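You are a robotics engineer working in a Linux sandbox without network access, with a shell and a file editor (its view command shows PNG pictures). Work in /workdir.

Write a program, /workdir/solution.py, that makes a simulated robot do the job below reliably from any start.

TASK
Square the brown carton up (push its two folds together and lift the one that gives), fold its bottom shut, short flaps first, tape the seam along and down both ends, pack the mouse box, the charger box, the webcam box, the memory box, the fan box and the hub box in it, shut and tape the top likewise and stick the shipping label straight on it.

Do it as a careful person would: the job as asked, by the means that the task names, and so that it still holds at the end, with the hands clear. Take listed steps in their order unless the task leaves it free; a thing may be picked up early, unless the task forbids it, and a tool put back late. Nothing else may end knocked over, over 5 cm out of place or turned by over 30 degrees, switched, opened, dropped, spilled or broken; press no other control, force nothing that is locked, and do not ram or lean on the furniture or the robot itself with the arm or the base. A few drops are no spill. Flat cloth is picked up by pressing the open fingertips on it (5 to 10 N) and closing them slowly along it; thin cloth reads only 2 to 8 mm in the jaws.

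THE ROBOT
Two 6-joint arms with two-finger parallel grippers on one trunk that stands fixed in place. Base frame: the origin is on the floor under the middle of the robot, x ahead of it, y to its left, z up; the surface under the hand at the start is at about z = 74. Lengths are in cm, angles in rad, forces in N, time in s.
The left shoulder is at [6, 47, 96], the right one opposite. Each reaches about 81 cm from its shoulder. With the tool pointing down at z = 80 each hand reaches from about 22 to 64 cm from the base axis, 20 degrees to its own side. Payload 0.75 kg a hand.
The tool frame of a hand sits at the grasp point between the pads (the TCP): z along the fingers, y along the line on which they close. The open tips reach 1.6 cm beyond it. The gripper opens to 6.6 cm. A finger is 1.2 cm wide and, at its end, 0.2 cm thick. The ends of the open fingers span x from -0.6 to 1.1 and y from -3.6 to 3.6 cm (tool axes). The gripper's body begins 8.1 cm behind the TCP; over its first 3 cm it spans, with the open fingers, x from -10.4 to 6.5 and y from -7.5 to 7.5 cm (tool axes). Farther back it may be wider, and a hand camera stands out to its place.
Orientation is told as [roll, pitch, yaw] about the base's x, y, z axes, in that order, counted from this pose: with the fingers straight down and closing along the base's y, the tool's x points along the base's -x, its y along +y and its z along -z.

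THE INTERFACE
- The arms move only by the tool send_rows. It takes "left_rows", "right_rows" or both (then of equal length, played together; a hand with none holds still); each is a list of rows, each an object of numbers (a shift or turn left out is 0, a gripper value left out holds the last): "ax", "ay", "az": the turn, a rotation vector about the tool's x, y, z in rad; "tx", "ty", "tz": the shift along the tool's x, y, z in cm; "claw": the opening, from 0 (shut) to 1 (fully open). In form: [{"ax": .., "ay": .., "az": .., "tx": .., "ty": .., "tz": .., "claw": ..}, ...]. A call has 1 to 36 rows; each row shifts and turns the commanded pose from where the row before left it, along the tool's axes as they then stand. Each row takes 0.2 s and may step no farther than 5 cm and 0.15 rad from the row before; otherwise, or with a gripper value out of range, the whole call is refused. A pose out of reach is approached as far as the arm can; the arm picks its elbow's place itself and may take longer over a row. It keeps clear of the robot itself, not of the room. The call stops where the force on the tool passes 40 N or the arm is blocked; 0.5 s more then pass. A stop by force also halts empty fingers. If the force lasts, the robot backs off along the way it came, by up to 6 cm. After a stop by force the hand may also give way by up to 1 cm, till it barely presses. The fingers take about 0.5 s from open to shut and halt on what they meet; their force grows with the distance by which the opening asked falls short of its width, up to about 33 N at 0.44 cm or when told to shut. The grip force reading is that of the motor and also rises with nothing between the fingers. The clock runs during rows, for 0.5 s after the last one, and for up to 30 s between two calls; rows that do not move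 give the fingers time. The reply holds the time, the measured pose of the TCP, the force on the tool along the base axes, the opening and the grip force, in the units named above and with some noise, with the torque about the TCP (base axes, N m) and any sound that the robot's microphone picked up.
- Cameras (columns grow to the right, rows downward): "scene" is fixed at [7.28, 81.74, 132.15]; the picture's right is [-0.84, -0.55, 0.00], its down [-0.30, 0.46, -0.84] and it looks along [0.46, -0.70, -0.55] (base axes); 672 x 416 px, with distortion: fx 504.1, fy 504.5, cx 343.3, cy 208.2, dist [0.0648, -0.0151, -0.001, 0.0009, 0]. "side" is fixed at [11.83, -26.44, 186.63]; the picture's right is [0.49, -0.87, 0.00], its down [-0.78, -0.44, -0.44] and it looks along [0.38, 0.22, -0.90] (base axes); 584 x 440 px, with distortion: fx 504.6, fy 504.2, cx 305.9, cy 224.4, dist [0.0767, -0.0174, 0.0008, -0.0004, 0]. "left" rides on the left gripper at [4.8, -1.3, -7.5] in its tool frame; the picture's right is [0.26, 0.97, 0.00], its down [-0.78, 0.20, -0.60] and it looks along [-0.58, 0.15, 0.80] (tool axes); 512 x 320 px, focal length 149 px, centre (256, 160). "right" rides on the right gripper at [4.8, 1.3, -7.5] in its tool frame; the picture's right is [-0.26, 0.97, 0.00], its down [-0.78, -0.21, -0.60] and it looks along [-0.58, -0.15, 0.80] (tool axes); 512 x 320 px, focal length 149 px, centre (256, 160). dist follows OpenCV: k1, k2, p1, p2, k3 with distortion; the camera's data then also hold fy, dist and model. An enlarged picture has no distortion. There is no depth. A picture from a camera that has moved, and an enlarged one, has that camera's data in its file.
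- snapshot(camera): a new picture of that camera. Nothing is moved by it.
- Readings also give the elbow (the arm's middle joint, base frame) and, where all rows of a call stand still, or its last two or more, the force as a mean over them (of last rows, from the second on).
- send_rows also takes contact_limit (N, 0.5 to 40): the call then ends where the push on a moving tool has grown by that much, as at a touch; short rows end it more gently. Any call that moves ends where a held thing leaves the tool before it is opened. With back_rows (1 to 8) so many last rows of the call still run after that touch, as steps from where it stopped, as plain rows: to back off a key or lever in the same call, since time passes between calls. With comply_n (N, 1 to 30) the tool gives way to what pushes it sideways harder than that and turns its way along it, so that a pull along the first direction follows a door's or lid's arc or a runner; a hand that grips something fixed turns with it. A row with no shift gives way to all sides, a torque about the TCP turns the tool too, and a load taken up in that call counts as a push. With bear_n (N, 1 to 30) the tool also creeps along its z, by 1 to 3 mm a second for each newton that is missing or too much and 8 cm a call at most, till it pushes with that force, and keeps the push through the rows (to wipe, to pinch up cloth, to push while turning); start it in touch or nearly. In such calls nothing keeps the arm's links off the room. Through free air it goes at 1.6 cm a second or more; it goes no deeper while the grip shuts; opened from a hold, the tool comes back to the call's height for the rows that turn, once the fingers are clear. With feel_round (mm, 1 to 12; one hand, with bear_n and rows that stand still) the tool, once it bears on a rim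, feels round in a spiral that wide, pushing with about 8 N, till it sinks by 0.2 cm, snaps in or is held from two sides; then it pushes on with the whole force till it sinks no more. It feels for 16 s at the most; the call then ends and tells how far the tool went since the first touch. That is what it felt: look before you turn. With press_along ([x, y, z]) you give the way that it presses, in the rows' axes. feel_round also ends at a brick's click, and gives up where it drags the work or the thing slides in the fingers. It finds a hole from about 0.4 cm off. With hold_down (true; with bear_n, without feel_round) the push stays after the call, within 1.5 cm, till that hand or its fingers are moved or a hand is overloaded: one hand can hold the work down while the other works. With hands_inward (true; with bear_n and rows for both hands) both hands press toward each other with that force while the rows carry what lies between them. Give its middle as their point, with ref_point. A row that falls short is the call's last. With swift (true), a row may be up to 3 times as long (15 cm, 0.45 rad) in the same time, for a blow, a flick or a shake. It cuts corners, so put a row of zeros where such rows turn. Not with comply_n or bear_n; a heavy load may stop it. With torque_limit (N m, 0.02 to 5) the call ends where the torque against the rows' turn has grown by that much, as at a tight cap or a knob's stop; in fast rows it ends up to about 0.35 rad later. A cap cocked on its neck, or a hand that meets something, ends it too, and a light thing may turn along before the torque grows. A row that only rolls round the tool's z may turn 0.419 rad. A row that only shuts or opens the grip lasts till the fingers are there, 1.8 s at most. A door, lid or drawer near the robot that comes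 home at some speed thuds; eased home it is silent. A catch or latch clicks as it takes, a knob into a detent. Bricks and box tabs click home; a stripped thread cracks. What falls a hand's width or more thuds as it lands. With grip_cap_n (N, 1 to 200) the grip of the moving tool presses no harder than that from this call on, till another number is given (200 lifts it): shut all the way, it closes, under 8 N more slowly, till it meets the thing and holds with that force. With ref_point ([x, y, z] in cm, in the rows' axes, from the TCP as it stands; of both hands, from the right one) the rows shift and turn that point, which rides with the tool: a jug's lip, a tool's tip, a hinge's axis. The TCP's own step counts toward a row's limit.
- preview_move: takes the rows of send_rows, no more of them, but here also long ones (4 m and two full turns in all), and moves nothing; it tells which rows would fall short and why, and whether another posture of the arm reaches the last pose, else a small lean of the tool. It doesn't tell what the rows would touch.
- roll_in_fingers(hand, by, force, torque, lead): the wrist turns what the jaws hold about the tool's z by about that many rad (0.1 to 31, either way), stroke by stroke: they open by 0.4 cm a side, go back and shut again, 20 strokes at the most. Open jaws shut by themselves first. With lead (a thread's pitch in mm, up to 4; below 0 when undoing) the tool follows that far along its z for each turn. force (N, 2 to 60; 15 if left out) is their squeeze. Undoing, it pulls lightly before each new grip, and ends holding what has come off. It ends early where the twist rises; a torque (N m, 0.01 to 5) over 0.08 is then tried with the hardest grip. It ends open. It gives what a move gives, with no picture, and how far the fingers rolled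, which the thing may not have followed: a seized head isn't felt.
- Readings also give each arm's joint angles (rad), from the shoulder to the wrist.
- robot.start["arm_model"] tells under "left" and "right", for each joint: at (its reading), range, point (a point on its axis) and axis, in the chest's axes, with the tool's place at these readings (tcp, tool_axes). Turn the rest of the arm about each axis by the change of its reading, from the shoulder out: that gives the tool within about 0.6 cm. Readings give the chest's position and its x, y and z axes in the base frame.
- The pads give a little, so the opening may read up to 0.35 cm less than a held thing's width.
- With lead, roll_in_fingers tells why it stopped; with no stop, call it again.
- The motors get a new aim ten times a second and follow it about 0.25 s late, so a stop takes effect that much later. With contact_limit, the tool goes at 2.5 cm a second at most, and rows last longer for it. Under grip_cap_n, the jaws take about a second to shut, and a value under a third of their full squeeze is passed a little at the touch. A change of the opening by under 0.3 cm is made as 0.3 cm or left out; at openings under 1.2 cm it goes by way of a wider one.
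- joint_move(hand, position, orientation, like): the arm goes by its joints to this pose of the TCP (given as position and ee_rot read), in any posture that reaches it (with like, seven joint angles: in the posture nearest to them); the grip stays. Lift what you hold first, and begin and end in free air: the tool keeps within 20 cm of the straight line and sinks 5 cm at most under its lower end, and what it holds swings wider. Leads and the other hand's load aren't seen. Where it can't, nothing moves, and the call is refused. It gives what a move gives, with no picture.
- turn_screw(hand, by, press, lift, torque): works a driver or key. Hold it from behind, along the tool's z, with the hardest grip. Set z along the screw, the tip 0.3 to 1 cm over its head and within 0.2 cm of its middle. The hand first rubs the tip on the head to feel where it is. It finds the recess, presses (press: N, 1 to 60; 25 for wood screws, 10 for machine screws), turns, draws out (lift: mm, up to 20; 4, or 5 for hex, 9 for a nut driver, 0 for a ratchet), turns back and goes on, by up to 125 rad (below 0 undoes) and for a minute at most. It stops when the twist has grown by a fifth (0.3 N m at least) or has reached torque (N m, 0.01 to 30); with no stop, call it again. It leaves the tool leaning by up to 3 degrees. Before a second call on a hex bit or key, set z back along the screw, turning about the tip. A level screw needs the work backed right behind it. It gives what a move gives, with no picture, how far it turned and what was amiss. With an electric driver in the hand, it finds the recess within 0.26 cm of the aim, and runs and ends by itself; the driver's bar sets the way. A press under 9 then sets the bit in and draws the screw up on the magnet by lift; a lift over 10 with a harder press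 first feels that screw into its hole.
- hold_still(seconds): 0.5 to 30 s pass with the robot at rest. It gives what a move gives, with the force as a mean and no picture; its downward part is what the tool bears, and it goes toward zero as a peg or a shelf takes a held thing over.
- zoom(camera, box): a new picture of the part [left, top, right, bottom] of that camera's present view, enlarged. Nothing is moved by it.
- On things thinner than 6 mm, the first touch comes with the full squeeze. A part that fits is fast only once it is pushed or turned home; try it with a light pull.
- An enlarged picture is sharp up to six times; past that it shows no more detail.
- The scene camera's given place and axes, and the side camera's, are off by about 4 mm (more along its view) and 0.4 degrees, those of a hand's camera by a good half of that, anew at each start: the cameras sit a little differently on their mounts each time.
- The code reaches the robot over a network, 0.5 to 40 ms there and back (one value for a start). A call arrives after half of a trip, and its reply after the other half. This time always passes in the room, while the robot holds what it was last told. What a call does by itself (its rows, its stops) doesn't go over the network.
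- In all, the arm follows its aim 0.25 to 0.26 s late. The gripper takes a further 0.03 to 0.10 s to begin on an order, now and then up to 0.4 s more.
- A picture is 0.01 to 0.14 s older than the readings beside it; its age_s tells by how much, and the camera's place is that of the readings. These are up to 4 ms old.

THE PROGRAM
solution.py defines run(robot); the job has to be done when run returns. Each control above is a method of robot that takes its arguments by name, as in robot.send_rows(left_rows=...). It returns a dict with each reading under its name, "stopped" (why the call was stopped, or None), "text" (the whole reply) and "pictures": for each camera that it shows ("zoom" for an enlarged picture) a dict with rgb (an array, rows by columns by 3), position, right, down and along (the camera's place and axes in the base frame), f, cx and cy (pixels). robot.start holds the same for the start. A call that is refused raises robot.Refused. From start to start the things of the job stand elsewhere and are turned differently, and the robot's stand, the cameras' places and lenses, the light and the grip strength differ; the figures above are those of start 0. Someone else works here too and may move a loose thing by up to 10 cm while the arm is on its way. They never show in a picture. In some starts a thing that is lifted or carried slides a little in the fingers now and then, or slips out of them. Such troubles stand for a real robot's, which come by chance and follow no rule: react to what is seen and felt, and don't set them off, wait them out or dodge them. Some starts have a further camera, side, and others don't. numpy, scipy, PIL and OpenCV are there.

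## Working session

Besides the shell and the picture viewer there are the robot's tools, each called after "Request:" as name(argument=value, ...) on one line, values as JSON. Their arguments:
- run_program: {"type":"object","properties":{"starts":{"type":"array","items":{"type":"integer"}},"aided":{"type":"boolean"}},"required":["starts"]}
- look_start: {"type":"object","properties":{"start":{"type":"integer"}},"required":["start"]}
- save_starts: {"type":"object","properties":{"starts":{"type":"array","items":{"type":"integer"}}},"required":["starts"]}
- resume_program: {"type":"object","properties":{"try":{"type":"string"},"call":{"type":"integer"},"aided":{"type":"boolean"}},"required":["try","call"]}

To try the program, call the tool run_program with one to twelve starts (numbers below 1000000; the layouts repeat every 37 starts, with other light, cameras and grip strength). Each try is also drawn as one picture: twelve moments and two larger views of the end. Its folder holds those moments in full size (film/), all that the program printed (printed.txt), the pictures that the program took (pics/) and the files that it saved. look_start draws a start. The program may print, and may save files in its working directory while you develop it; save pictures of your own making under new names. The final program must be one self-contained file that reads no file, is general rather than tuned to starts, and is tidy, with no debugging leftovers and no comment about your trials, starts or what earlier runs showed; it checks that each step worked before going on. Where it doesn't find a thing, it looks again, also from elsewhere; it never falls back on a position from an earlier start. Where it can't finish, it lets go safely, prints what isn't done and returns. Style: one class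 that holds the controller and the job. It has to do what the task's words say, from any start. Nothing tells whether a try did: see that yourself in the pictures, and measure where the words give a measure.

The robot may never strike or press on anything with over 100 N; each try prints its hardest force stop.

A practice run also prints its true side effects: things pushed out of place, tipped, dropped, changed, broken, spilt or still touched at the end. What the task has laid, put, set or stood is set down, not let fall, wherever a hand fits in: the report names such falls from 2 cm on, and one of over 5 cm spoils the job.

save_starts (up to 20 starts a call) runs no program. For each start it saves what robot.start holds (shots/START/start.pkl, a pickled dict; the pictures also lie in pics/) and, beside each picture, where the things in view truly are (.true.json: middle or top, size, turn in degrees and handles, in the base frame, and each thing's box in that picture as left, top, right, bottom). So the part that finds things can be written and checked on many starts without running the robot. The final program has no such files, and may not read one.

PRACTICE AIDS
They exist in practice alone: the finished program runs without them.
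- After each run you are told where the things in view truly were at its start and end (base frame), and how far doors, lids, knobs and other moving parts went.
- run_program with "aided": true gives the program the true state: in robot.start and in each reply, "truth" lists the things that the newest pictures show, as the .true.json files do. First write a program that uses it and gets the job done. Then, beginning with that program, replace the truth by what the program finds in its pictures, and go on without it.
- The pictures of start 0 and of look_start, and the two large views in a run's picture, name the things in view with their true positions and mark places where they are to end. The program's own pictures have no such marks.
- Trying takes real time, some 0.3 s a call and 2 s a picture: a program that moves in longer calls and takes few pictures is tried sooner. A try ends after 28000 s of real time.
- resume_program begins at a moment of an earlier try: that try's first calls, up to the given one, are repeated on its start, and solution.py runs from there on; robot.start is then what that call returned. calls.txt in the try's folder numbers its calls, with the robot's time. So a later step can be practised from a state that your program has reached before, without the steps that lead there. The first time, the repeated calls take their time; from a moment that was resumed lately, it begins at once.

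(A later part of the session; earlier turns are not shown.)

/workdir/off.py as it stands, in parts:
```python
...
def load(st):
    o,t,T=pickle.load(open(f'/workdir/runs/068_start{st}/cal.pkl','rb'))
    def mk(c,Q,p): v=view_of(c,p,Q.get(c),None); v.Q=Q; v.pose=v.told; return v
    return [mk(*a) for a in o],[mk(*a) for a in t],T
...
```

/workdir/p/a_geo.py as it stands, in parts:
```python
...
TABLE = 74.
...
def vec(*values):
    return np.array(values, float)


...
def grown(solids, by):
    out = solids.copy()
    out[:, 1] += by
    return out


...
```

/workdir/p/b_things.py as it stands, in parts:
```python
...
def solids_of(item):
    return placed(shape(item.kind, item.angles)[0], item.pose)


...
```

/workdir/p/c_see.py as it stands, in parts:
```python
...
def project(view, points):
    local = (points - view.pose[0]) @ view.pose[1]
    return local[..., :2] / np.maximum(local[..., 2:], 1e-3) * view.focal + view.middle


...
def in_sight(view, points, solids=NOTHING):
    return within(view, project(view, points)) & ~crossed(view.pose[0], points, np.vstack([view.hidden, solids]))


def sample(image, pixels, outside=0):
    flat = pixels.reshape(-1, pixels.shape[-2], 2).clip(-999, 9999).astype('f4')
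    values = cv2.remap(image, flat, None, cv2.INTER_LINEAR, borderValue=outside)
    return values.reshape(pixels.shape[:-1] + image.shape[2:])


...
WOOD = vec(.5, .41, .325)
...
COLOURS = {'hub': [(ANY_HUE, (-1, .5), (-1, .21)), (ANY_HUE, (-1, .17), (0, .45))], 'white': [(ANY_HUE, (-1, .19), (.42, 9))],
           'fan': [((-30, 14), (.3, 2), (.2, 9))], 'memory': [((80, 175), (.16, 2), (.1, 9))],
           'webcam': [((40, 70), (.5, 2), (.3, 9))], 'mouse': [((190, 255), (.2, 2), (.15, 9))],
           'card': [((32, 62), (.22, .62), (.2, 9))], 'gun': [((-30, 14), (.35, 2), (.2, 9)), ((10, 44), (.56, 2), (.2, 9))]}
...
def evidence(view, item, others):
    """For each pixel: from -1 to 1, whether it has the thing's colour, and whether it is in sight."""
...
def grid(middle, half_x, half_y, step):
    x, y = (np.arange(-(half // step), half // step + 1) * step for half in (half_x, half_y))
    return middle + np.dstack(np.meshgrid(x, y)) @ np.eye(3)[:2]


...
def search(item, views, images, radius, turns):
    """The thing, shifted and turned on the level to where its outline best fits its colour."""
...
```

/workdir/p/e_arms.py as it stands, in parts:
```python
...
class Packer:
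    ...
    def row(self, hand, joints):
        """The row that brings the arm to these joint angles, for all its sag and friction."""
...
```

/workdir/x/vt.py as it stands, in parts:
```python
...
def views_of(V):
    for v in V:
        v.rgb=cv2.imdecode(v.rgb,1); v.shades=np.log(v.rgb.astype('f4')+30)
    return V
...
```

```bash
cd /workdir && cat p/c_see.py
```

```text
# ---------------------------------------------------------------- seeing

def view_of(camera, picture, joints, hidden):
    """A picture without distortion, with the solids that may hide things in it."""
    u, _, vt = np.linalg.svd(np.column_stack([picture['right'], picture['down'], picture['along']]))
    return SimpleNamespace(camera=camera, joints=joints, rgb=picture['rgb'], told=(vec(*picture['position']), u @ vt),
                           focal=picture['f'], middle=vec(picture['cx'], picture['cy']), hidden=hidden, pose=None,
                           size=vec(*picture['rgb'].shape[1::-1]), shades=np.log(picture['rgb'].astype('f4') + 30))


def camera_pose(view, error):
    """Where the camera truly stood, given the error of its arm or of its mount."""
    if view.joints is None:
        return view.told[0] + error[:3], turn(error[3:]) @ view.told[1]
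    place, axes = compose(inverse(forward(view.camera, view.joints)[0]), view.told)
    return compose(forward(view.camera, view.joints, error)[0], (place + error[12:15], turn(error[15:]) @ axes))


def project(view, points):
    local = (points - view.pose[0]) @ view.pose[1]
    return local[..., :2] / np.maximum(local[..., 2:], 1e-3) * view.focal + view.middle


def within(view, pixels):
    return ((pixels > 1) & (pixels < view.size - 2)).all(-1)


def in_sight(view, points, solids=NOTHING):
    return within(view, project(view, points)) & ~crossed(view.pose[0], points, np.vstack([view.hidden, solids]))


def sample(image, pixels, outside=0):
    flat = pixels.reshape(-1, pixels.shape[-2], 2).clip(-999, 9999).astype('f4')
    values = cv2.remap(image, flat, None, cv2.INTER_LINEAR, borderValue=outside)
    return values.reshape(pixels.shape[:-1] + image.shape[2:])


def shadow(view, solids):
    """The pixels that the solids cover."""
    mask = np.zeros(view.rgb.shape[:2], 'u1')
    for ends in corners(solids[distances(view.pose[0][None], solids)[:, 0] > .5]):
        points = np.linspace(*ends[BOX_EDGES.T], 12).reshape(-1, 3)
        points = points[(points - view.pose[0]) @ view.pose[1][:, 2] > 1]
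        if len(points) > 2:
            cv2.fillConvexPoly(mask, cv2.convexHull(project(view, points).astype('i4')), 1)
    return mask > 0


def between(values, low, high, soft):
    return np.clip(np.minimum(values - low, high - values) / soft + .5, 0, 1)


# Ranges of hue, saturation and brightness, in a picture that is balanced so that the table looks like WOOD.
WOOD = vec(.5, .41, .325)
ANY_HUE = -99, 299
COLOURS = {'hub': [(ANY_HUE, (-1, .5), (-1, .21)), (ANY_HUE, (-1, .17), (0, .45))], 'white': [(ANY_HUE, (-1, .19), (.42, 9))],
           'fan': [((-30, 14), (.3, 2), (.2, 9))], 'memory': [((80, 175), (.16, 2), (.1, 9))],
           'webcam': [((40, 70), (.5, 2), (.3, 9))], 'mouse': [((190, 255), (.2, 2), (.15, 9))],
           'card': [((32, 62), (.22, .62), (.2, 9))], 'gun': [((-30, 14), (.35, 2), (.2, 9)), ((10, 44), (.56, 2), (.2, 9))]}
COLOUR_OF = {'charger': 'white', 'feeder': 'white', 'label': 'white', 'lying': 'card', 'tube': 'card', 'crate': 'card'}


def balanced(view):
    """The picture's hue, saturation and brightness."""
    hsv = cv2.cvtColor(cv2.GaussianBlur(view.rgb.astype('f4'), (0, 0), 1.2) * (WOOD / view.wood).astype('f4'), cv2.COLOR_RGB2HSV)
    return wrap(hsv[..., 0] - 90, 360) + 90, hsv[..., 1], hsv[..., 2]


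def likeness(channels, colour):
    return np.max([np.prod([between(c, *r, soft) for c, r, soft in zip(channels, ranges, (4, .1, .1))], 0)
                   for ranges in COLOURS[colour]], 0).astype('f4')


def evidence(view, item, others):
    """For each pixel: from -1 to 1, whether it has the thing's colour, and whether it is in sight."""
    channels, sight = balanced(view), ~shadow(view, view.hidden)
    eye, points = view.pose[0], lattice(solids_of(item), 4)
    like = likeness(channels, COLOUR_OF.get(item.kind, item.kind)) * sight
    if item.kind in BOXES:
        sticker = np.ones((int(2.6 * view.focal / norm(item.pose[0] - eye)) + 1,) * 2, 'u1')
        like = np.maximum(like, np.minimum(likeness(channels, 'white'), cv2.morphologyEx(like, cv2.MORPH_CLOSE, sticker)))
    in_line, in_front = (crossings(eye, points, others, reach).any(1) for reach in (9, 1 - 1 / norm(points - eye)))
    return np.dstack([np.where(shadow(view, others[in_front | ~in_line]), -.5, 2 * like - 1) * sight, sight]).astype('f4')


def grid(middle, half_x, half_y, step):
    x, y = (np.arange(-(half // step), half // step + 1) * step for half in (half_x, half_y))
    return middle + np.dstack(np.meshgrid(x, y)) @ np.eye(3)[:2]


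def spots(item, views, images, half_x, half_y):
    """The places round the thing's own where there is a patch of its colour and size."""
    painted = placed(shape(item.kind, item.angles)[2], item.pose)
    ends = corners(painted).reshape(-1, 3)
    middle, size = ends.mean(0), np.sqrt(np.ptp(ends[:, :2], axis=0).prod()) / 2.5
    points = grid(middle, half_x + size, half_y + size, 1.)
    colour, sight = np.sum([sample(image, project(view, points)) for view, image in zip(views, images)], 0).transpose(2, 0, 1)
    colour = (colour - .3) / (sight + .3)
    patch = cv2.morphologyEx(colour, cv2.MORPH_TOPHAT, np.ones((int(2.2 * size) * 2 + 1,) * 2, 'u1'))
    patch = cv2.GaussianBlur(patch, (0, 0), size * .7)
    peaks = np.flatnonzero((patch == cv2.dilate(patch, np.ones((7, 7), 'u1'))) & (patch > .2 * patch.max()))
    return item.pose[0] - middle + points.reshape(-1, 3)[peaks[np.argsort(-patch.flat[peaks])[:16]]]


def search(item, views, images, radius, turns):
    """The thing, shifted and turned on the level to where its outline best fits its colour."""
    _, edges, painted = shape(item.kind, item.angles)
    edges = edges[::max(1, len(edges) // 120)]
    shifts = grid(0 * UP, radius, radius, max(.5, radius / 8)).reshape(-1, 3)
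    score, seen = np.zeros((2, len(turns), len(shifts)))
    for view, image in zip(views, images):
        for i, angle in enumerate(turns):
            pose = item.pose[0], turn(UP * angle) @ item.pose[1]
            ends = edges @ pose[1].T + pose[0]
            aside = max(.55, radius / 8) * unit(np.cross(ends[:, 1] - ends[:, 0], ends[:, 0] - view.pose[0]))
            points = np.vstack([ends.mean(1) + aside, ends.mean(1) - aside])
            inside = crossed(view.pose[0], points, placed(painted, pose), 9)
            rim = np.tile(inside[:len(ends)] != inside[len(ends):], 2)
            if rim.any():
                values = sample(image, project(view, points[rim] + shifts[:, None]))
                score[i] += values[..., 0] @ (2. * inside[rim] - 1) / rim.sum()
                seen[i] += values[..., 1].mean(1)
    score /= seen + .3
    i, j = np.unravel_index(score.argmax(), score.shape)
    return thing(item.kind, item.pose[0] + shifts[j], 0, item.angles, turn(UP * turns[i]) @ item.pose[1]), score[i, j]


def world_edges(item):
    return shape(item.kind, item.angles)[1] @ item.pose[1].T + item.pose[0]


def edge_marks(view, ends, solids, reach):
    """Across each edge that is in sight: where, in cm from it, the picture has edges, and how clear they are."""
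    eye = view.pose[0]
    probes = np.linspace(ends[:, 0], ends[:, 1], 7, axis=1)[:, 1:-1]
    pixels = project(view, probes)
    scale = view.focal / np.maximum((ends.mean(1) - eye) @ view.pose[1][:, 2], 1)
    along = (pixels[:, -1] - pixels[:, 0])
    index = np.flatnonzero(within(view, pixels).all(1) & (norm(along) > np.maximum(2.5, .3 * scale)))
    points = probes[index, ::2].reshape(-1, 3)
    covered = crossed(eye, points, grown(solids, -np.minimum(.04, solids[:, 1] / 2)), 1 - .1 / norm(points - eye))
    index = index[~(covered | crossed(eye, points, view.hidden)).reshape(-1, 3).any(1)]
    if not len(index):
        return None
    normal, scale = unit(along[index]) @ [[0, 1], [-1, 0]], scale[index]
    step = np.maximum(reach / 14, .6 / scale)
    offsets = np.arange(-16, 17) * step[:, None]
    grid = pixels[index, :, None] + (normal * scale[:, None])[:, None, None] * offsets[:, None, :, None]
    profile = sample(view.shades, grid.clip(0, view.size - 1)).mean(1)
    contrast = norm(profile[:, 2:] - profile[:, :-2])
    before, peak, after = contrast[:, :-2], contrast[:, 1:-1], contrast[:, 2:]
    fine = .5 * (after - before) / np.maximum(2 * peak - before - after, 1e-6)
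    clear = ((peak > before) & (peak >= after)) * peak ** 2 / (peak ** 2 + .07 ** 2)
    return SimpleNamespace(view=view, index=index, pixels=project(view, ends[index].mean(1)), normal=normal / scale[:, None],
                           offsets=offsets[:, 2:-2] + fine.clip(-.5, .5) * step[:, None], clear=clear,
                           noise=np.hypot(.07, .5 / scale))


def edge_shifts(marks, ends):
    return np.concatenate([((project(m.view, ends[m.index].mean(1)) - m.pixels) * m.normal).sum(1) for m in marks])


def fit(item, views, others, freedom, reaches=(1., .5)):
    """The thing, moved within its freedom till its edges lie on those of the pictures.

    Its quality is the share of the edges in sight that were found, its doubt the uncertainty that is left.
    """
    free = np.flatnonzero(freedom)
    basis = np.diag(freedom)[free]
    moved, best = np.zeros(len(free)), item
    for reach in reaches:
        ends, solids = world_edges(best), np.vstack([solids_of(best), others])
        marks = [m for m in (edge_marks(view, ends, solids, reach) for view in views) if m]
        if not marks:
            return SimpleNamespace(**{**vars(item), 'quality': 0., 'doubt': freedom + 9, 'marks': []})
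        slopes = np.column_stack([edge_shifts(marks, world_edges(nudged(item, moved @ basis + 1e-3 * b))) / 1e-3 for b in basis])
        offsets, clear, noise = (np.concatenate([getattr(m, key) for m in marks]) for key in ('offsets', 'clear', 'noise'))
        step = np.zeros(len(free))
        for width in np.r_[np.geomspace(reach / 2.5, .04, 8), .04, .04]:
            spread = np.hypot(width, noise)
            chance = clear * np.exp(-.5 * ((offsets - (slopes @ step)[:, None]) / spread[:, None]) ** 2)
            total = chance.sum(1)
            target, weight = (chance * offsets).sum(1) / (total + 1e-9), total / (total + .15) / spread ** 2
            normal = slopes.T @ (slopes * weight[:, None]) + np.eye(len(free))
            step = np.linalg.solve(normal, slopes.T @ (weight * target) - moved)
        moved += step
        best = nudged(item, moved @ basis)
    best.quality = np.sum(np.minimum(total / .6, 1) / noise) / max(np.sum(1 / noise), 70)
    best.doubt = np.zeros(len(freedom))
    best.doubt[free] = freedom[free] * np.sqrt(np.diag(np.linalg.inv(normal)))
    best.marks = marks, target, weight
    return best


ON_TABLE = vec(2, 2, 0, 0, 0, .3)
ALL_ROUND = np.radians(np.arange(-180, 180, 12))
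HALF_ROUND = np.radians(np.arange(-90, 90, 12))


def polished(match, views, others, freedom):
    """The best of the fits that begin a little off this one."""
    sizes = np.r_[[.8] * 3, [.09] * 3, [.2] * len(match.angles)]
    hops = [hop * times for hop in np.diag(sizes)[freedom > .05 * sizes] for times in ((1, -1, 2, -2) if hop[6:].any() else (1, -1))]
    for _ in range(3):
        if match.quality > .94:
            break
        other = max((fit(nudged(match, hop), views, others, freedom) for hop in hops), key=lambda other: other.quality)
        if other.quality < match.quality + .02:
            break
        match = other
    return match


def best_match(item, views, others, freedom, half=None):
    """The thing as the pictures show it, near its own place or, with a half size, in a field round that."""
    images = [evidence(view, item, others) for view in views]
    radius, little = 2.5 if item.kind in BOXES else 4, np.radians(np.arange(-16, 17, 4))

    def rated(match):
        match.colour = search(match, views, images, 0, [0])[1]
        match.rating = match.quality + match.colour / 2
        return match.rating + .06 * (half is None and norm(match.pose[0] - item.pose[0]) < .7)

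    def guesses():
        if half is None:
            yield from (item, search(item, views, images, radius, little)[0])
        for place in () if half is None else spots(item, views, images, *half):
            near = [i for i, view in enumerate(views) if within(view, project(view, place))] or [0]
            some = [views[i] for i in near], [images[i] for i in near]
            guess = thing(item.kind, place, 0, item.angles, item.pose[1])
            guess = search(guess, *some, 2 * radius, ALL_ROUND if item.kind == 'gun' else HALF_ROUND)[0]
            yield search(guess, *some, radius, little)[0]

    matches = []
    for count, guess in enumerate(guesses(), 1):
        matches = sorted(matches + [fit(guess, views, others, freedom)], key=rated)[-1:]
        if count >= 3 and matches[0].rating > 1.1:
            break
    return max(matches + [polished(match, views, others, freedom) for match in matches], key=rated, default=None)


# ---------------------------------------------------------------- calibration

CALIBRATION_POSTURES = np.array([PARK, (-.18, .11, 2.12, 1.65, 1.09, 1.41), (1.04, .9, .57, -.32, 2.02, .35),
                                 (.92, -.7, 2.8, -1.78, .63, -.44), (1.11, .8, .62, -.9, 1.55, -2.23),
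                                 (.08, .31, 1.61, .48, 1.46, -1.15), (1.38, .47, 1.72, 1.66, -1.16, 1.22)])
ARM_SPREAD = np.r_[np.radians([1, 1, 1, 4, 3, 4]), .5, .5, .2, np.radians([.4] * 3), [.2] * 3, np.radians([.23] * 3)]
MOUNT_SPREAD = np.r_[[.4] * 3, np.radians([.4] * 3)]
SLOPE = mix(UP, AHEAD, np.radians(30))
FEATURE_PLANES = ((vec(70, 35, TABLE) + 36 * SLOPE, -SLOPE, (70, 38), 9), (vec(75, 60, 76), -AHEAD, (120, 55), 7))


def features(view, corner, down, size, scale):
    """Features of the picture as it falls on a plane: their places on it, rays, descriptors and sizes."""
    plane = np.array([-ACROSS, down]) / scale
    pixels = project(view, corner + np.dstack(np.meshgrid(*(np.arange(n * scale) for n in size))) @ plane)
    image = sample(cv2.cvtColor(view.rgb, cv2.COLOR_RGB2GRAY), pixels)
    sift = cv2.SIFT_create(1500, contrastThreshold=.02, enable_precise_upscale=True)
    mask = cv2.erode(within(view, pixels).astype('u1'), np.ones((9, 9), 'u1'))
    points = list({point.pt: point for point in sift.detect(image, mask)}.values())
    if len(points) < 6:
        return None
    for point in points:
        point.angle = 0
    points, descriptors = sift.compute(image, points)
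    places = corner + np.array([point.pt for point in points]) @ plane
    return (places, unit((places - view.pose[0]) @ view.pose[1]),
            np.sqrt(descriptors / descriptors.sum(1, keepdims=True)), np.log([point.size for point in points]))


def matched_rays(views):
    """Rays of two views that meet the same feature: rows of both views' numbers and both rays."""
    rows = []
    for plane in FEATURE_PLANES:
        found = [(i, f) for i, f in enumerate(features(view, *plane) for view in views) if f]
        for (i, a), (j, b) in itertools.combinations(found, 2):
            cost = 2 - 2 * a[2] @ b[2].T
            cost[(norm(a[0][:, None] - b[0]) > 10) | (np.abs(a[3][:, None] - b[3]) > .5)] = 9
            partner, two = cost.argmin(1), np.partition(cost, 1, axis=1)[:, :2]
            good = (cost.argmin(0)[partner] == np.arange(len(cost))) & (two[:, 0] < .6 * np.minimum(two[:, 1], .5))
            if good.sum() >= 6:
                rows.append(np.c_[np.tile([i, j], (good.sum(), 1)), a[1][good], b[1][partner[good]]])
    return np.vstack(rows) if rows else np.zeros((0, 8))


def ray_misses(views, rays):
    """The angle by which the rays of each pair pass each other."""
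    eyes, axes = (np.array(part) for part in zip(*(view.pose for view in views)))
    i, j = rays[:, :2].astype(int).T
    first, second = np.einsum('nij,nj->ni', axes[i], rays[:, 2:5]), np.einsum('nij,nj->ni', axes[j], rays[:, 5:])
    a, b = np.cross(eyes[j] - eyes[i], first), np.cross(eyes[j] - eyes[i], second)
    return (a * second).sum(1) / (np.hypot(norm(a), norm(b)) + 1e-3)


def adjust(views, errors, rays, widths, fitted=()):
    """The errors of arms and mounts that make the rays meet and the edges of things on the table fit."""
    spread = {c: ARM_SPREAD if c in HANDS else MOUNT_SPREAD for c in errors}
    bounds = np.cumsum([len(s) for s in spread.values()])
    state = np.concatenate([errors[c] / spread[c] for c in errors] + [np.zeros(3 * len(fitted))])
    edge_weight = [item.marks[2] / 2 for item in fitted]

    def misses(state):
        *parts, moves = np.split(state, bounds)
        errors.update({c: part * spread[c] for c, part in zip(errors, parts)})
        for view in views:
            view.pose = camera_pose(view, errors[view.camera])
        out = [ray_misses(views, rays)]
        for item, (x, y, yaw) in zip(fitted, moves.reshape(-1, 3)):
            ends = world_edges(nudged(item, np.r_[x, y, 0, 0, 0, yaw / 5, 0 * item.angles]))
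            out.append(edge_shifts(item.marks[0], ends) - item.marks[1])
        return np.concatenate(out)

    for width in widths:
        miss = misses(state)
        slopes = np.column_stack([(misses(state + 1e-4 * e) - miss) / 1e-4 for e in np.eye(len(state))])
        step = 0 * state
        for _ in range(5):
            rest = (miss + slopes @ step)[:len(rays)]
            weight = np.concatenate([1 / (1 + (rest / width) ** 2) ** 2 / (2 * width) ** 2] + edge_weight)
            step = -np.linalg.solve(slopes.T @ (slopes * weight[:, None]) + np.eye(len(state)), slopes.T @ (weight * miss) + state)
        state = state + step
    return (np.abs(misses(state)[:len(rays)]) < .004).sum()
```

```bash
cd /workdir && ls runs/092_start27/*.pkl | head -60 | xargs -n1 basename | tr '\n' ' '; cat x/ev.py; cat x/col.py; for s in 24 25 26 27 28 31 32 34 35 14; do echo -n "$s: "; grep -E ' (spot|MISS) carton' runs/092_start$s/log.txt | sed -E 's/.* q([0-9.]+) c([-0-9.]+) .*/\1 \2/' | awk '{r=$1+$2/2; n++; q+=$1; c+=$2; if(r<m||n==1)m=r} END{printf "n %d q %.2f c %.2f min %.2f\n",n,q/n,c/n,m}'; done
```

```text
e224.pkl e443.pkl e502.pkl e542.pkl e582.pkl e622.pkl e93.pkl f0064_memory.pkl f0068_memory.pkl f0080_memory.pkl f0084_hub.pkl f0090_hub.pkl f0093_hub.pkl f0103_carton.pkl f0107_hub.pkl f0114_hub.pkl f0125_hub.pkl f0129_gun.pkl f0134_gun.pkl f0142_gun.pkl f0148_carton.pkl f0156_carton.pkl f0162_carton.pkl f0166_carton.pkl f0224_carton.pkl f0234_carton.pkl f0240_carton.pkl f0244_carton.pkl f0259_carton.pkl f0265_carton.pkl f0275_carton.pkl f0282_carton.pkl f0293_carton.pkl f0297_carton.pkl f0310_carton.pkl f0317_carton.pkl f0330_carton.pkl f0338_carton.pkl f0344_carton.pkl f0353_carton.pkl f0357_gun.pkl f0362_gun.pkl f0370_held.pkl f0372_carton.pkl f0384_held.pkl f0390_held.pkl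 f0408_held.pkl f0414_held.pkl f0420_held.pkl f0426_held.pkl f0433_held.pkl f0440_gun.pkl f0442_carton.pkl f0452_carton.pkl f0458_carton.pkl f0469_carton.pkl f0472_carton.pkl f0512_carton.pkl f0514_carton.pkl f0552_carton.pkl """./px ev PKL...: pictures and evidence"""
from off import *
from x.vt import views_of
rows=[]
for f in sys.argv[1:]:
    name,item,V,a,others,T=pickle.load(open(f,'rb')); V=views_of(V)
    r=[]
    for v in V[:3]:
        e=evidence(v,item,others); r+=[cv2.resize(v.rgb[...,::-1],(280,215)),cv2.resize(np.dstack([((e[...,0]+1)*127).astype('u1')]*3),(280,215))]
    while len(r)<6: r.append(r[0]*0)
    rows.append(np.hstack(r))
cv2.imwrite('v/m.png',np.vstack(rows))
from off import *
from x.vt import views_of
import collections
for d in sorted(glob.glob('runs/08[6-8]_*')):
    fs=sorted(glob.glob(d+'/f*_carton.pkl'))
    R=collections.defaultdict(list); W={}
    for f in fs[::4]:
        name,item,V,a,others,T=pickle.load(open(f,'rb'))
        if len(V)>4 or a and a[0] is not None: continue
        V=views_of(V)
        for v in V:
            m=shadow(v,solids_of(item))&~shadow(v,v.hidden)
            m=cv2.erode(m.astype('u1'),np.ones((15,15),'u1'))>0
            out=~shadow(v,grown(solids_of(item),2))&~shadow(v,v.hidden)&shadow(v,np.array([block((32,-50,73),(66,50,74))]))&~shadow(v,grown(others,1))
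            if m.sum()<2000 or out.sum()<2000: continue
            b=np.dstack(balanced(v))
            R[v.camera].append(np.r_[np.median(b[m],0),np.median(b[out],0)]); W[v.camera]=v.wood
    print(d[5:],' | '.join('%s %s'%(c[:2],' '.join(['%.0f'%x if i%3==0 else '%.2f'%x for i,x in enumerate(np.median(r,0))])) for c,r in sorted(R.items())))
24: n 52 q 0.84 c 0.61 min 0.95
25: n 44 q 0.85 c 0.57 min 0.95
26: n 39 q 0.88 c 0.60 min 1.05
27: n 34 q 0.68 c 0.33 min 0.30
28: n 41 q 0.86 c 0.57 min 0.98
31: n 40 q 0.89 c 0.67 min 1.06
32: n 47 q 0.85 c 0.55 min 0.93
34: n 39 q 0.88 c 0.41 min 0.88
35: n 39 q 0.88 c 0.64 min 1.04
14: n 31 q 0.82 c 0.65 min 1.05
```

```bash
cd /workdir && ./px ev runs/092_start27/f0{090_hub,162_carton,240_carton,297_carton}.pkl runs/092_start34/$(grep -E ' spot carton' runs/092_start34/log.txt | sed -E 's/^ *([0-9]+) .* q([0-9.]+) c([-0-9.]+) .*/\1 \2 \3/' | awk '{print $2+$3/2, $1}' | sort -n | head -1 | awk '{printf "f%04d_carton.pkl",$2}'); sed -i "s#runs/08\[6-8\]_\*#runs/092_*#" x/col.py; ./px col; grep -nE 'hub|memory' runs/092_start27/log.txt | head -14 | cut -c1-200
```

```text
092_start14 le 36 0.37 0.46 29 0.33 0.56 | sc 32 0.45 0.38 28 0.36 0.49 | si 34 0.43 0.78 28 0.33 0.52
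092_start24 le 38 0.32 0.72 28 0.28 0.60 | ri 39 0.28 0.76 29 0.23 0.48 | sc 34 0.46 0.35 30 0.36 0.50 | si 36 0.38 0.74 28 0.32 0.51
092_start25 le 38 0.36 0.77 28 0.31 0.54 | ri 41 0.32 0.81 33 0.25 0.57 | sc 35 0.41 0.40 30 0.34 0.44 | si 37 0.35 0.77 29 0.33 0.55
092_start26 le 37 0.34 0.75 28 0.33 0.58 | ri 39 0.32 0.74 29 0.29 0.57 | sc 33 0.42 0.42 28 0.35 0.52 | si 37 0.38 0.70 30 0.33 0.52
092_start27 le 58 0.26 0.69 37 0.20 0.64 | ri 47 0.32 0.61 39 0.22 0.50 | sc 38 0.45 0.45 35 0.38 0.56 | si 50 0.31 0.71 30 0.32 0.53
092_start28 le 35 0.37 0.71 28 0.34 0.56 | ri 37 0.36 0.61 29 0.26 0.45 | sc 35 0.43 0.45 31 0.32 0.55 | si 36 0.40 0.73 29 0.34 0.50
092_start31 le 37 0.35 0.70 28 0.31 0.55 | ri 37 0.33 0.78 27 0.24 0.54 | sc 34 0.41 0.41 29 0.32 0.52 | si 36 0.38 0.72 29 0.33 0.52
092_start32 le 37 0.32 0.74 29 0.30 0.61 | ri 42 0.30 0.70 31 0.28 0.53 | sc 38 0.38 0.52 34 0.30 0.63 | si 38 0.37 0.80 29 0.33 0.57
092_start34 le 39 0.31 0.69 28 0.31 0.52 | ri 38 0.33 0.73 30 0.29 0.52 | sc 38 0.42 0.44 34 0.32 0.56 | si 37 0.38 0.75 29 0.33 0.52
092_start35 le 36 0.31 0.73 28 0.30 0.55 | ri 38 0.35 0.71 30 0.31 0.54 | sc 34 0.41 0.40 30 0.32 0.51 | si 36 0.39 0.73 29 0.33 0.51
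27:   60 spot memory memory [67.65 44.87 75.  ] yaw 39.4 q0.68 c0.83 moved 26.9 | err [-0.15 -0.63  0.  ] 1.4 tilt 0 | locate:1225 survey:1237
30:   60 spot hub hub [65.29 21.41 75.2 ] yaw -50.2 q0.82 c0.81 moved 13.4 | err [-0.01  0.11  0.  ] 0.8 tilt 0 | locate:1225 survey:1237
33:   64 spot memory memory [68.01 45.58 75.  ] yaw 38.4 q0.76 c0.78 moved 0.6 | err [0.21 0.08 0.  ] 0.4 tilt 0 | hover:1172 close_in:1180 take_box:1331
35:   68 spot memory memory [67.8  45.14 75.  ] yaw 38.4 q0.70 c0.80 moved 0.5 | err [-0.   -0.36  0.  ] 0.4 tilt 0 | close_in:1183 take_box:1331 move_box:1372
45:   80 spot memory memory [55.13 62.98 75.  ] yaw 29.8 q0.82 c0.64 moved 0.1 | err [0.23 0.18 0.  ] -0.2 tilt 0 | set_box_down:1364 move_box:1373 make_room:1381
47:   84 spot hub hub [65.37 21.4  75.2 ] yaw -50.8 q0.90 c0.57 moved 0.0 | err [0.07 0.1  0.  ] 0.2 tilt 0 | hover:1172 close_in:1180 take_box:1331
51:   90 MISS hub hub [70.66 22.04 75.2 ] yaw -81.3 q0.38 c-0.11 moved 5.3 | err [-0.24 -7.46  0.  ] -31.3 tilt 0 | close_in:1183 take_box:1331 move_box:1372
52:   93 spot hub hub [70.93 29.57 75.2 ] yaw -50.9 q0.95 c0.69 moved 9.9 | err [0.03 0.07 0.  ] -0.9 tilt 0 | close_in:1183 take_box:1331 move_box:1372
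66:   107 spot hub hub [71.05 29.68 75.2 ] yaw -50.4 q0.92 c0.71 moved 0.2 | err [0.15 0.18 0.  ] -0.4 tilt 0 | hover:1172 close_in:1180 take_box:1331
71:   114 spot hub hub [71.03 29.64 75.2 ] yaw -50.9 q0.92 c0.67 moved 0.0 | err [0.13 0.14 0.  ] -0.9 tilt 0 | close_in:1183 take_box:1331 move_box:1372
80:   125 spot hub hub [57.05 55.58 75.2 ] yaw 30.9 q0.79 c0.53 moved 0.6 | err [0.25 0.08 0.  ] 0.9 tilt 0 | set_box_down:1364 move_box:1373 make_room:1381
```

View /workdir/v/m.png

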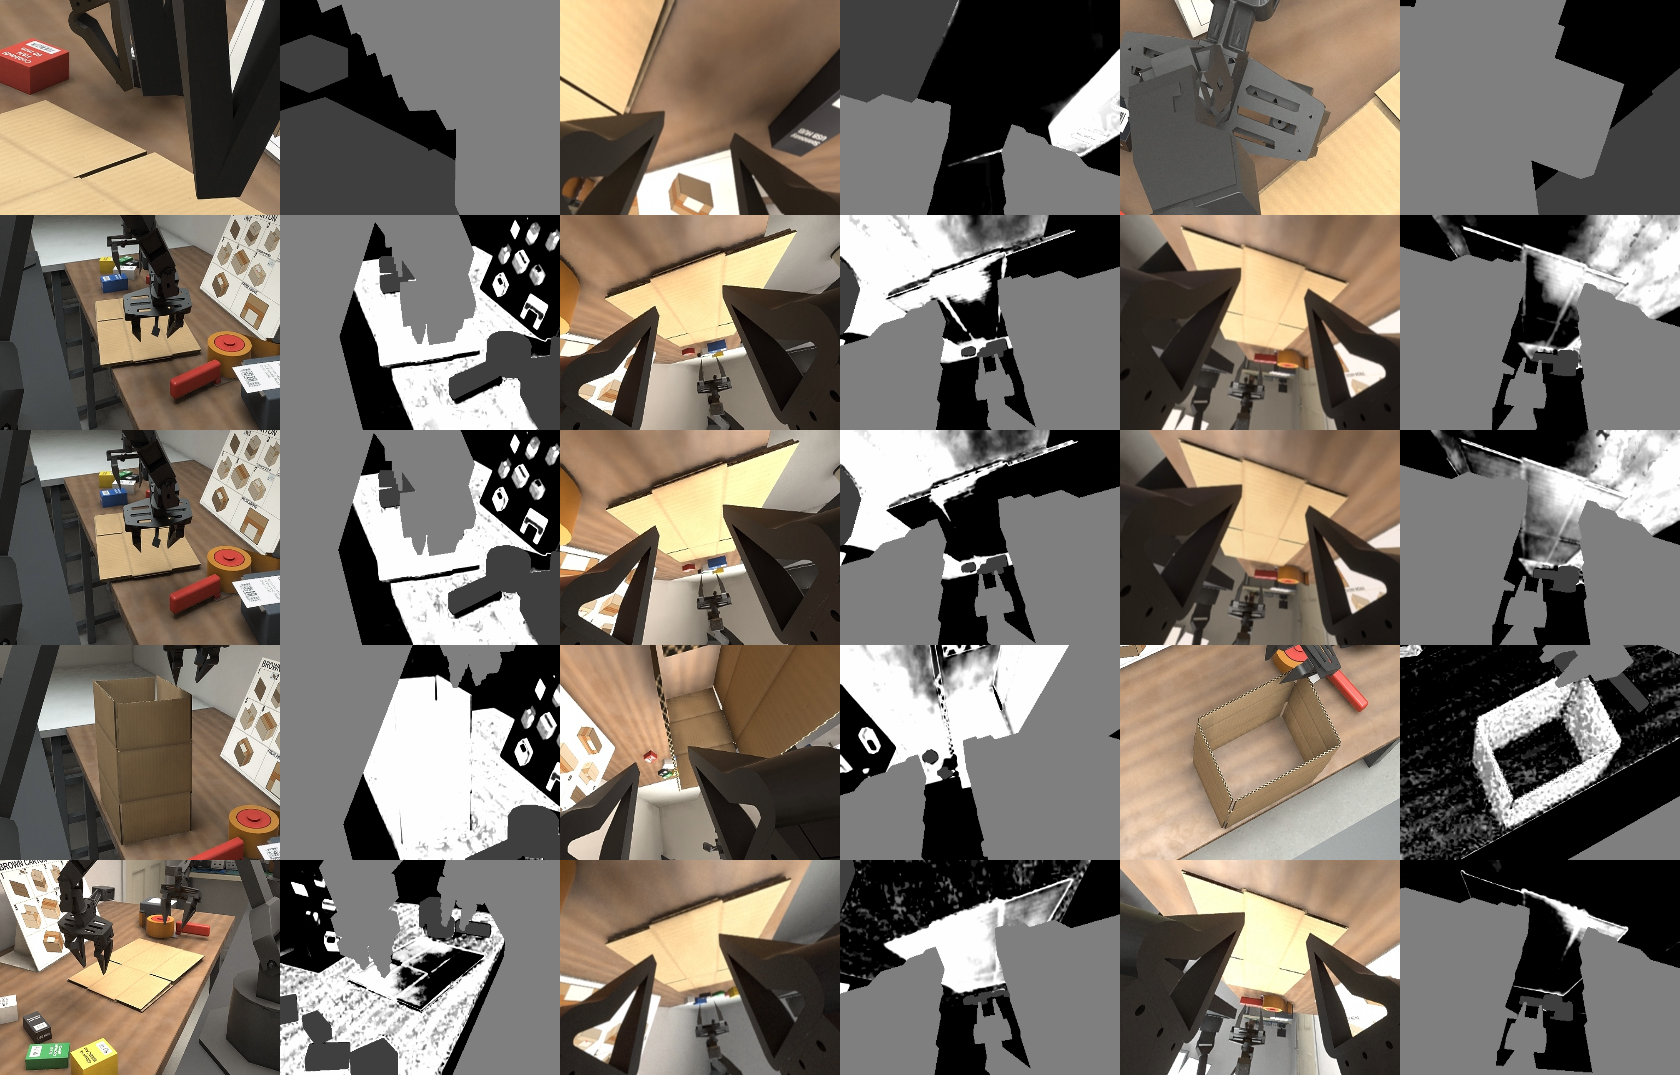

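```bash
cd /workdir && cat > x/wd.py <<'E'
from off import *
from x.vt import views_of
for d in sys.argv[1:]:
    fs=sorted(glob.glob('runs/'+d+'/f*_carton.pkl'))
    print(d); seen=set()
    for f in fs[:14:2]:
        name,item,V,a,others,T=pickle.load(open(f,'rb'))
        if len(V)>4: continue
        V=views_of(V); out=[]
        for v in V:
            if v.camera not in seen: seen.add(v.camera); print('   wood',v.camera,v.wood)
            pts=grid(vec(50,-4,TABLE),17,52,1).reshape(-1,3); ok=in_sight(v,pts,grown(np.vstack([others,solids_of(item)]),1))
            if ok.sum()<20: continue
            c=sample(v.rgb,project(v,pts[ok])[None])[0]; m=np.median(c,0); h=cv2.cvtColor((m*WOOD/v.wood).astype('f4')[None,None],cv2.COLOR_RGB2HSV)[0,0]
            out.append('%s %d %s h%.0f s%.2f'%(v.camera[:2],ok.sum(),m.astype(int),h[0],h[1]))
        print(f[-15:-11],' | '.join(out))
E
./px wd 092_start27 092_start34 092_start32
```

```text
092_start27
   wood scene [126. 100.  85.]
   wood side [179. 148. 122.]
0103 sc 662 [138 112  89] h34 s0.38 | si 923 [185 157 132] h30 s0.32
   wood right [167. 122.  95.]
   wood left [146. 104.  77.]
0156 sc 674 [129 106  84] h36 s0.37 | ri 243 [185 147 115] h38 s0.29 | le 137 [160 125  97] h36 s0.25 | si 799 [192 159 132] h29 s0.34
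0166 sc 529 [128 104  83] h34 s0.38 | ri 305 [195 153 118] h37 s0.31 | le 398 [163 127  98] h36 s0.26 | si 947 [174 143 117] h29 s0.36
0234 sc 716 [136 111  87] h35 s0.38 | si 1090 [202 169 141] h29 s0.33
0244 sc 532 [128 105  83] h36 s0.38 | ri 316 [175 136 104] h36 s0.32 | le 420 [169 131 101] h35 s0.26 | si 948 [174 143 117] h29 s0.36
0265 sc 513 [102  82  64] h34 s0.40 | le 274 [235 186 146] h37 s0.23 | si 803 [192 158 130] h29 s0.35
0282 sc 573 [147 119  93] h35 s0.39 | si 926 [204 173 145] h30 s0.32
092_start34
   wood scene [170. 125.  95.]
   wood right [154. 121.  94.]
   wood left [183. 148. 115.]
   wood side [151. 121.  96.]
0149 sc 1125 [184 143 109] h34 s0.31 | ri 221 [161 129 101] h30 s0.33 | le 279 [177 145 115] h29 s0.33 | si 659 [153 123  98] h29 s0.35
0163 sc 926 [176 136 103] h34 s0.32 | ri 496 [158 128 103] h30 s0.31 | le 462 [205 166 134] h27 s0.32 | si 752 [155 123  97] h29 s0.36
0183 sc 702 [192 148 113] h33 s0.32 | le 400 [250 208 169] h29 s0.30 | si 1021 [160 127 101] h28 s0.35
0201 sc 642 [183 140 106] h33 s0.33 | si 1229 [162 131 107] h28 s0.32
0215 sc 931 [180 138 105] h33 s0.32 | ri 595 [204 162 127] h30 s0.34 | si 1021 [155 125 102] h28 s0.33
0235 sc 915 [173 134 102] h34 s0.31 | le 477 [222 180 145] h27 s0.32 | si 549 [152 123 100] h28 s0.33
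0256 sc 934 [194 149 114] h33 s0.32 | le 856 [224 182 144] h28 s0.33 | si 961 [160 128 103] h28 s0.34
092_start32
   wood scene [141. 107.  82.]
   wood right [145. 114.  87.]
   wood left [136. 108.  82.]
   wood side [117.  97.  79.]
0146 sc 680 [142 114  88] h34 s0.31 | ri 231 [167 140 110] h34 s0.29 | le 162 [158 129 101] h29 s0.31 | si 329 [128 104  85] h27 s0.36
0160 sc 768 [161 130 101] h34 s0.30 | ri 442 [170 142 115] h31 s0.27 | le 258 [177 144 113] h29 s0.31 | si 775 [130 107  87] h29 s0.36
0180 sc 704 [155 125  97] h34 s0.30 | le 330 [191 156 123] h29 s0.31 | si 935 [136 113  91] h30 s0.36
0197 sc 560 [143 114  88] h33 s0.31 | si 899 [133 111  91] h29 s0.34
0212 sc 786 [167 134 105] h33 s0.30 | ri 627 [181 148 117] h31 s0.30 | si 821 [133 112  95] h28 s0.31
0236 sc 769 [155 125  98] h34 s0.29 | le 447 [188 153 121] h29 s0.31 | si 1050 [126 106  88] h29 s0.33
0257 sc 834 [182 147 116] h33 s0.29 | le 825 [185 149 117] h28 s0.32 | si 942 [136 114  96] h28 s0.32
```

```bash
cd /workdir && cat off.py; cat > x/cs.py <<'E'
"""colour score of saved spots, with per-camera and per-view wood"""
from off import *
import off
from x.vt import views_of
import collections
PTS=grid(vec(50,-4,TABLE),17,52,1.5).reshape(-1,3)
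def perview(v,solids,n=20):
    c=sample(v.rgb,project(v,PTS)[None])[0][in_sight(v,PTS,solids)]
    return np.median(np.vstack([c,np.tile(v.wood,(n,1))]),0)
R=collections.defaultdict(list)
card0=list(COLOURS['card'])
for f in sorted(glob.glob(f'runs/{sys.argv[1]}/f*.pkl')):
    if 'held' in f: continue
    name,item,V,a,others,T=pickle.load(open(f,'rb'))
    if len(V)>4 or (a and a[0] is not None) or name=='feeder': continue
    if name=='carton' and int(f.split('/f')[-1][:4])%3: continue
    V=views_of(V); row=[]
    sc=lambda: search(item,V,[evidence(v,item,others) for v in V],1,[0])[1]
    COLOURS['card']=card0; row.append(sc())
    for v in V: v.wood=perview(v,grown(np.vstack([others,solids_of(item)]),1))
    row.append(sc())
    if name=='carton':
        COLOURS['card']=card0+[((32,100),(.12,.62),(.6,9))]; row.append(sc())
        COLOURS['card']=[((31,62),(.25,.62),(.2,9)),((32,100),(.12,.62),(.6,9))]; row.append(sc())
    R[name,f.split('/')[1] if name=='carton' else ''].append(row)
for k,r in sorted(R.items()): print(*k,len(r),'mean',np.mean(r,0),'p10',np.percentile(r,10,axis=0))
E
time ./px cs '092*'
```

```text
"""offline helpers: load parts, captured views"""
import pickle,sys,time,glob
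exec(''.join(open(f).read() for f in sorted(glob.glob('/workdir/p/[abc]_*.py'))))
np.set_printoptions(precision=2,suppress=True,linewidth=170)
STARTS=[0,1,2,3,4,7,15,19,23,29,33,36]
def load(st):
    o,t,T=pickle.load(open(f'/workdir/runs/068_start{st}/cal.pkl','rb'))
    def mk(c,Q,p): v=view_of(c,p,Q.get(c),None); v.Q=Q; v.pose=v.told; return v
    return [mk(*a) for a in o],[mk(*a) for a in t],T
def hide(views,E):
    for v in views:
        v.pose=camera_pose(v,E[v.camera]); v.hidden=np.vstack([PLATFORM]+[grown(arm_solids(h,v.Q[h],E[h],6.6),.3) for h in HANDS])
def true_things(T):
    out={}
    for n in BOXES:
        t=T[n+' box']; out[n]=thing(n,t['centre'],np.radians(t['yaw']+90*(t['size'][1]>t['size'][0])))
    if 'red tape gun' in T: t=T['red tape gun']; out['gun']=thing('gun',t['centre'],np.radians(t['yaw']))
    t=T['shipping label']; out['feeder']=thing('feeder',t['centre'],np.radians(t['yaw']+90))
    y=np.radians(T['brown carton inside']['yaw']); c=vec(*T['brown carton left wall']['centre'])+3*mix(AHEAD,ACROSS,y)
    out['carton']=thing('lying',at_height(T.get('brown carton',{'centre':c})['centre'],74),y,(np.radians(88),0,0,0,0))
    return out
def draw(v,items,w=None,hidden=False):
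    im=v.rgb[...,::-1].copy()
    if hidden: im[shadow(v,v.hidden)]//=2
    for it in items:
        e=world_edges(it); m=edge_marks(v,e,solids_of(it),.5)
        if m:
            for a,b in project(v,e[m.index]): cv2.line(im,tuple((a*16).astype(int).tolist()),tuple((b*16).astype(int).tolist()),(255,0,255),1,cv2.LINE_AA,4)
    return cv2.resize(im,(w,int(w*.7)),interpolation=cv2.INTER_AREA) if w else im
def sheet(ims,cols):
    while len(ims)%cols: ims.append(ims[0]*0)
    cv2.imwrite('/workdir/v/m.png',np.vstack([np.hstack(ims[i:i+cols]) for i in range(0,len(ims),cols)]))
def wood(V,Ts=()):
    G=grid(vec(50,0,TABLE),17,60,2).reshape(-1,3); W={}
    for v in V: px=project(v,G); W.setdefault(v.camera,[]).append(sample(v.rgb,px[None])[0][within(v,px)&~crossed(v.pose[0],G,v.hidden)])
    for v in list(V)+list(Ts): v.wood=np.median(np.vstack(W[v.camera]),0)
NONE=np.zeros((0,5,3))
def survey(V):
    I={}; oth=lambda:np.vstack([NONE]+[solids_of(i) for i in I.values()])
    I['carton']=best_match(thing('lying',(40,8,74),-np.pi/2,(np.radians(88),0,0,0,0)),V,oth(),np.r_[ON_TABLE,np.zeros(5)],np.radians(np.arange(-60,61,8)),(22,25))
    I['gun']=best_match(thing('gun',(44,-32,76.9)),V,oth(),ON_TABLE,ALL_ROUND,(20,28))
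    I['feeder']=best_match(thing('feeder',(52,-46,81.5)),V,oth(),ON_TABLE,HALF_ROUND,(26,24))
    for n in ('mouse','webcam','memory','fan','charger','hub'): I[n]=best_match(thing(n,(50,22,74+BOXES[n][2]/2)),V,oth(),ON_TABLE,HALF_ROUND,(28,46))
    return I
def errs(I,T):
    s=''
    for n,t in true_things(T).items():
        i=I[n]; d=i.pose[0]-t.pose[0]; a=np.degrees(wrap(heading(i.pose[1][:,0])-heading(t.pose[1][:,0]),np.pi if n in BOXES else 2*np.pi))
        s+=' %s %.1f %.1f %.0f q%.0f c%.0f|'%(n[:3],d[0],d[1],a,100*i.quality,100*getattr(i,'colour',0))
    return s
def kept(pat):
    f=sorted(glob.glob('/workdir/runs/'+pat))[0]; name,item,V,a,others,T=pickle.load(open(f,'rb'))
    for v in V: v.rgb=cv2.imdecode(v.rgb,1); v.shades=np.log(v.rgb.astype('f4')+30)
    return name,item,V,a,others,T
carton 092_start14 10 mean [0.6  0.61 0.61 0.57] p10 [0.44 0.48 0.48 0.46]
carton 092_start24 23 mean [0.56 0.54 0.56 0.53] p10 [0.44 0.44 0.48 0.44]
carton 092_start25 12 mean [0.5  0.46 0.5  0.49] p10 [0.36 0.36 0.42 0.37]
carton 092_start26 14 mean [0.51 0.52 0.56 0.57] p10 [0.4  0.38 0.48 0.47]
carton 092_start27 9 mean [0.34 0.55 0.56 0.52] p10 [0.14 0.4  0.4  0.36]
carton 092_start28 13 mean [0.52 0.51 0.5  0.5 ] p10 [0.46 0.45 0.45 0.46]
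carton 092_start31 9 mean [0.62 0.58 0.57 0.57] p10 [0.51 0.46 0.45 0.44]
carton 092_start32 14 mean [0.47 0.53 0.55 0.56] p10 [0.31 0.35 0.41 0.43]
carton 092_start34 11 mean [0.38 0.49 0.53 0.53] p10 [0.24 0.39 0.46 0.42]
carton 092_start35 12 mean [0.6  0.59 0.59 0.58] p10 [0.52 0.51 0.51 0.52]
charger  25 mean [0.64 0.67] p10 [0.42 0.52]
fan  35 mean [0.73 0.74] p10 [0.53 0.52]
gun  81 mean [0.54 0.55] p10 [0.37 0.4 ]
hub  44 mean [0.63 0.65] p10 [0.32 0.38]
label  8 mean [0.76 0.7 ] p10 [0.63 0.47]
memory  25 mean [0.78 0.78] p10 [0.6 0.6]
mouse  40 mean [0.82 0.82] p10 [0.78 0.77]
webcam  40 mean [0.71 0.71] p10 [0.55 0.55]
real	1m23.126s
user	1m11.665s
sys	0m10.905s
```

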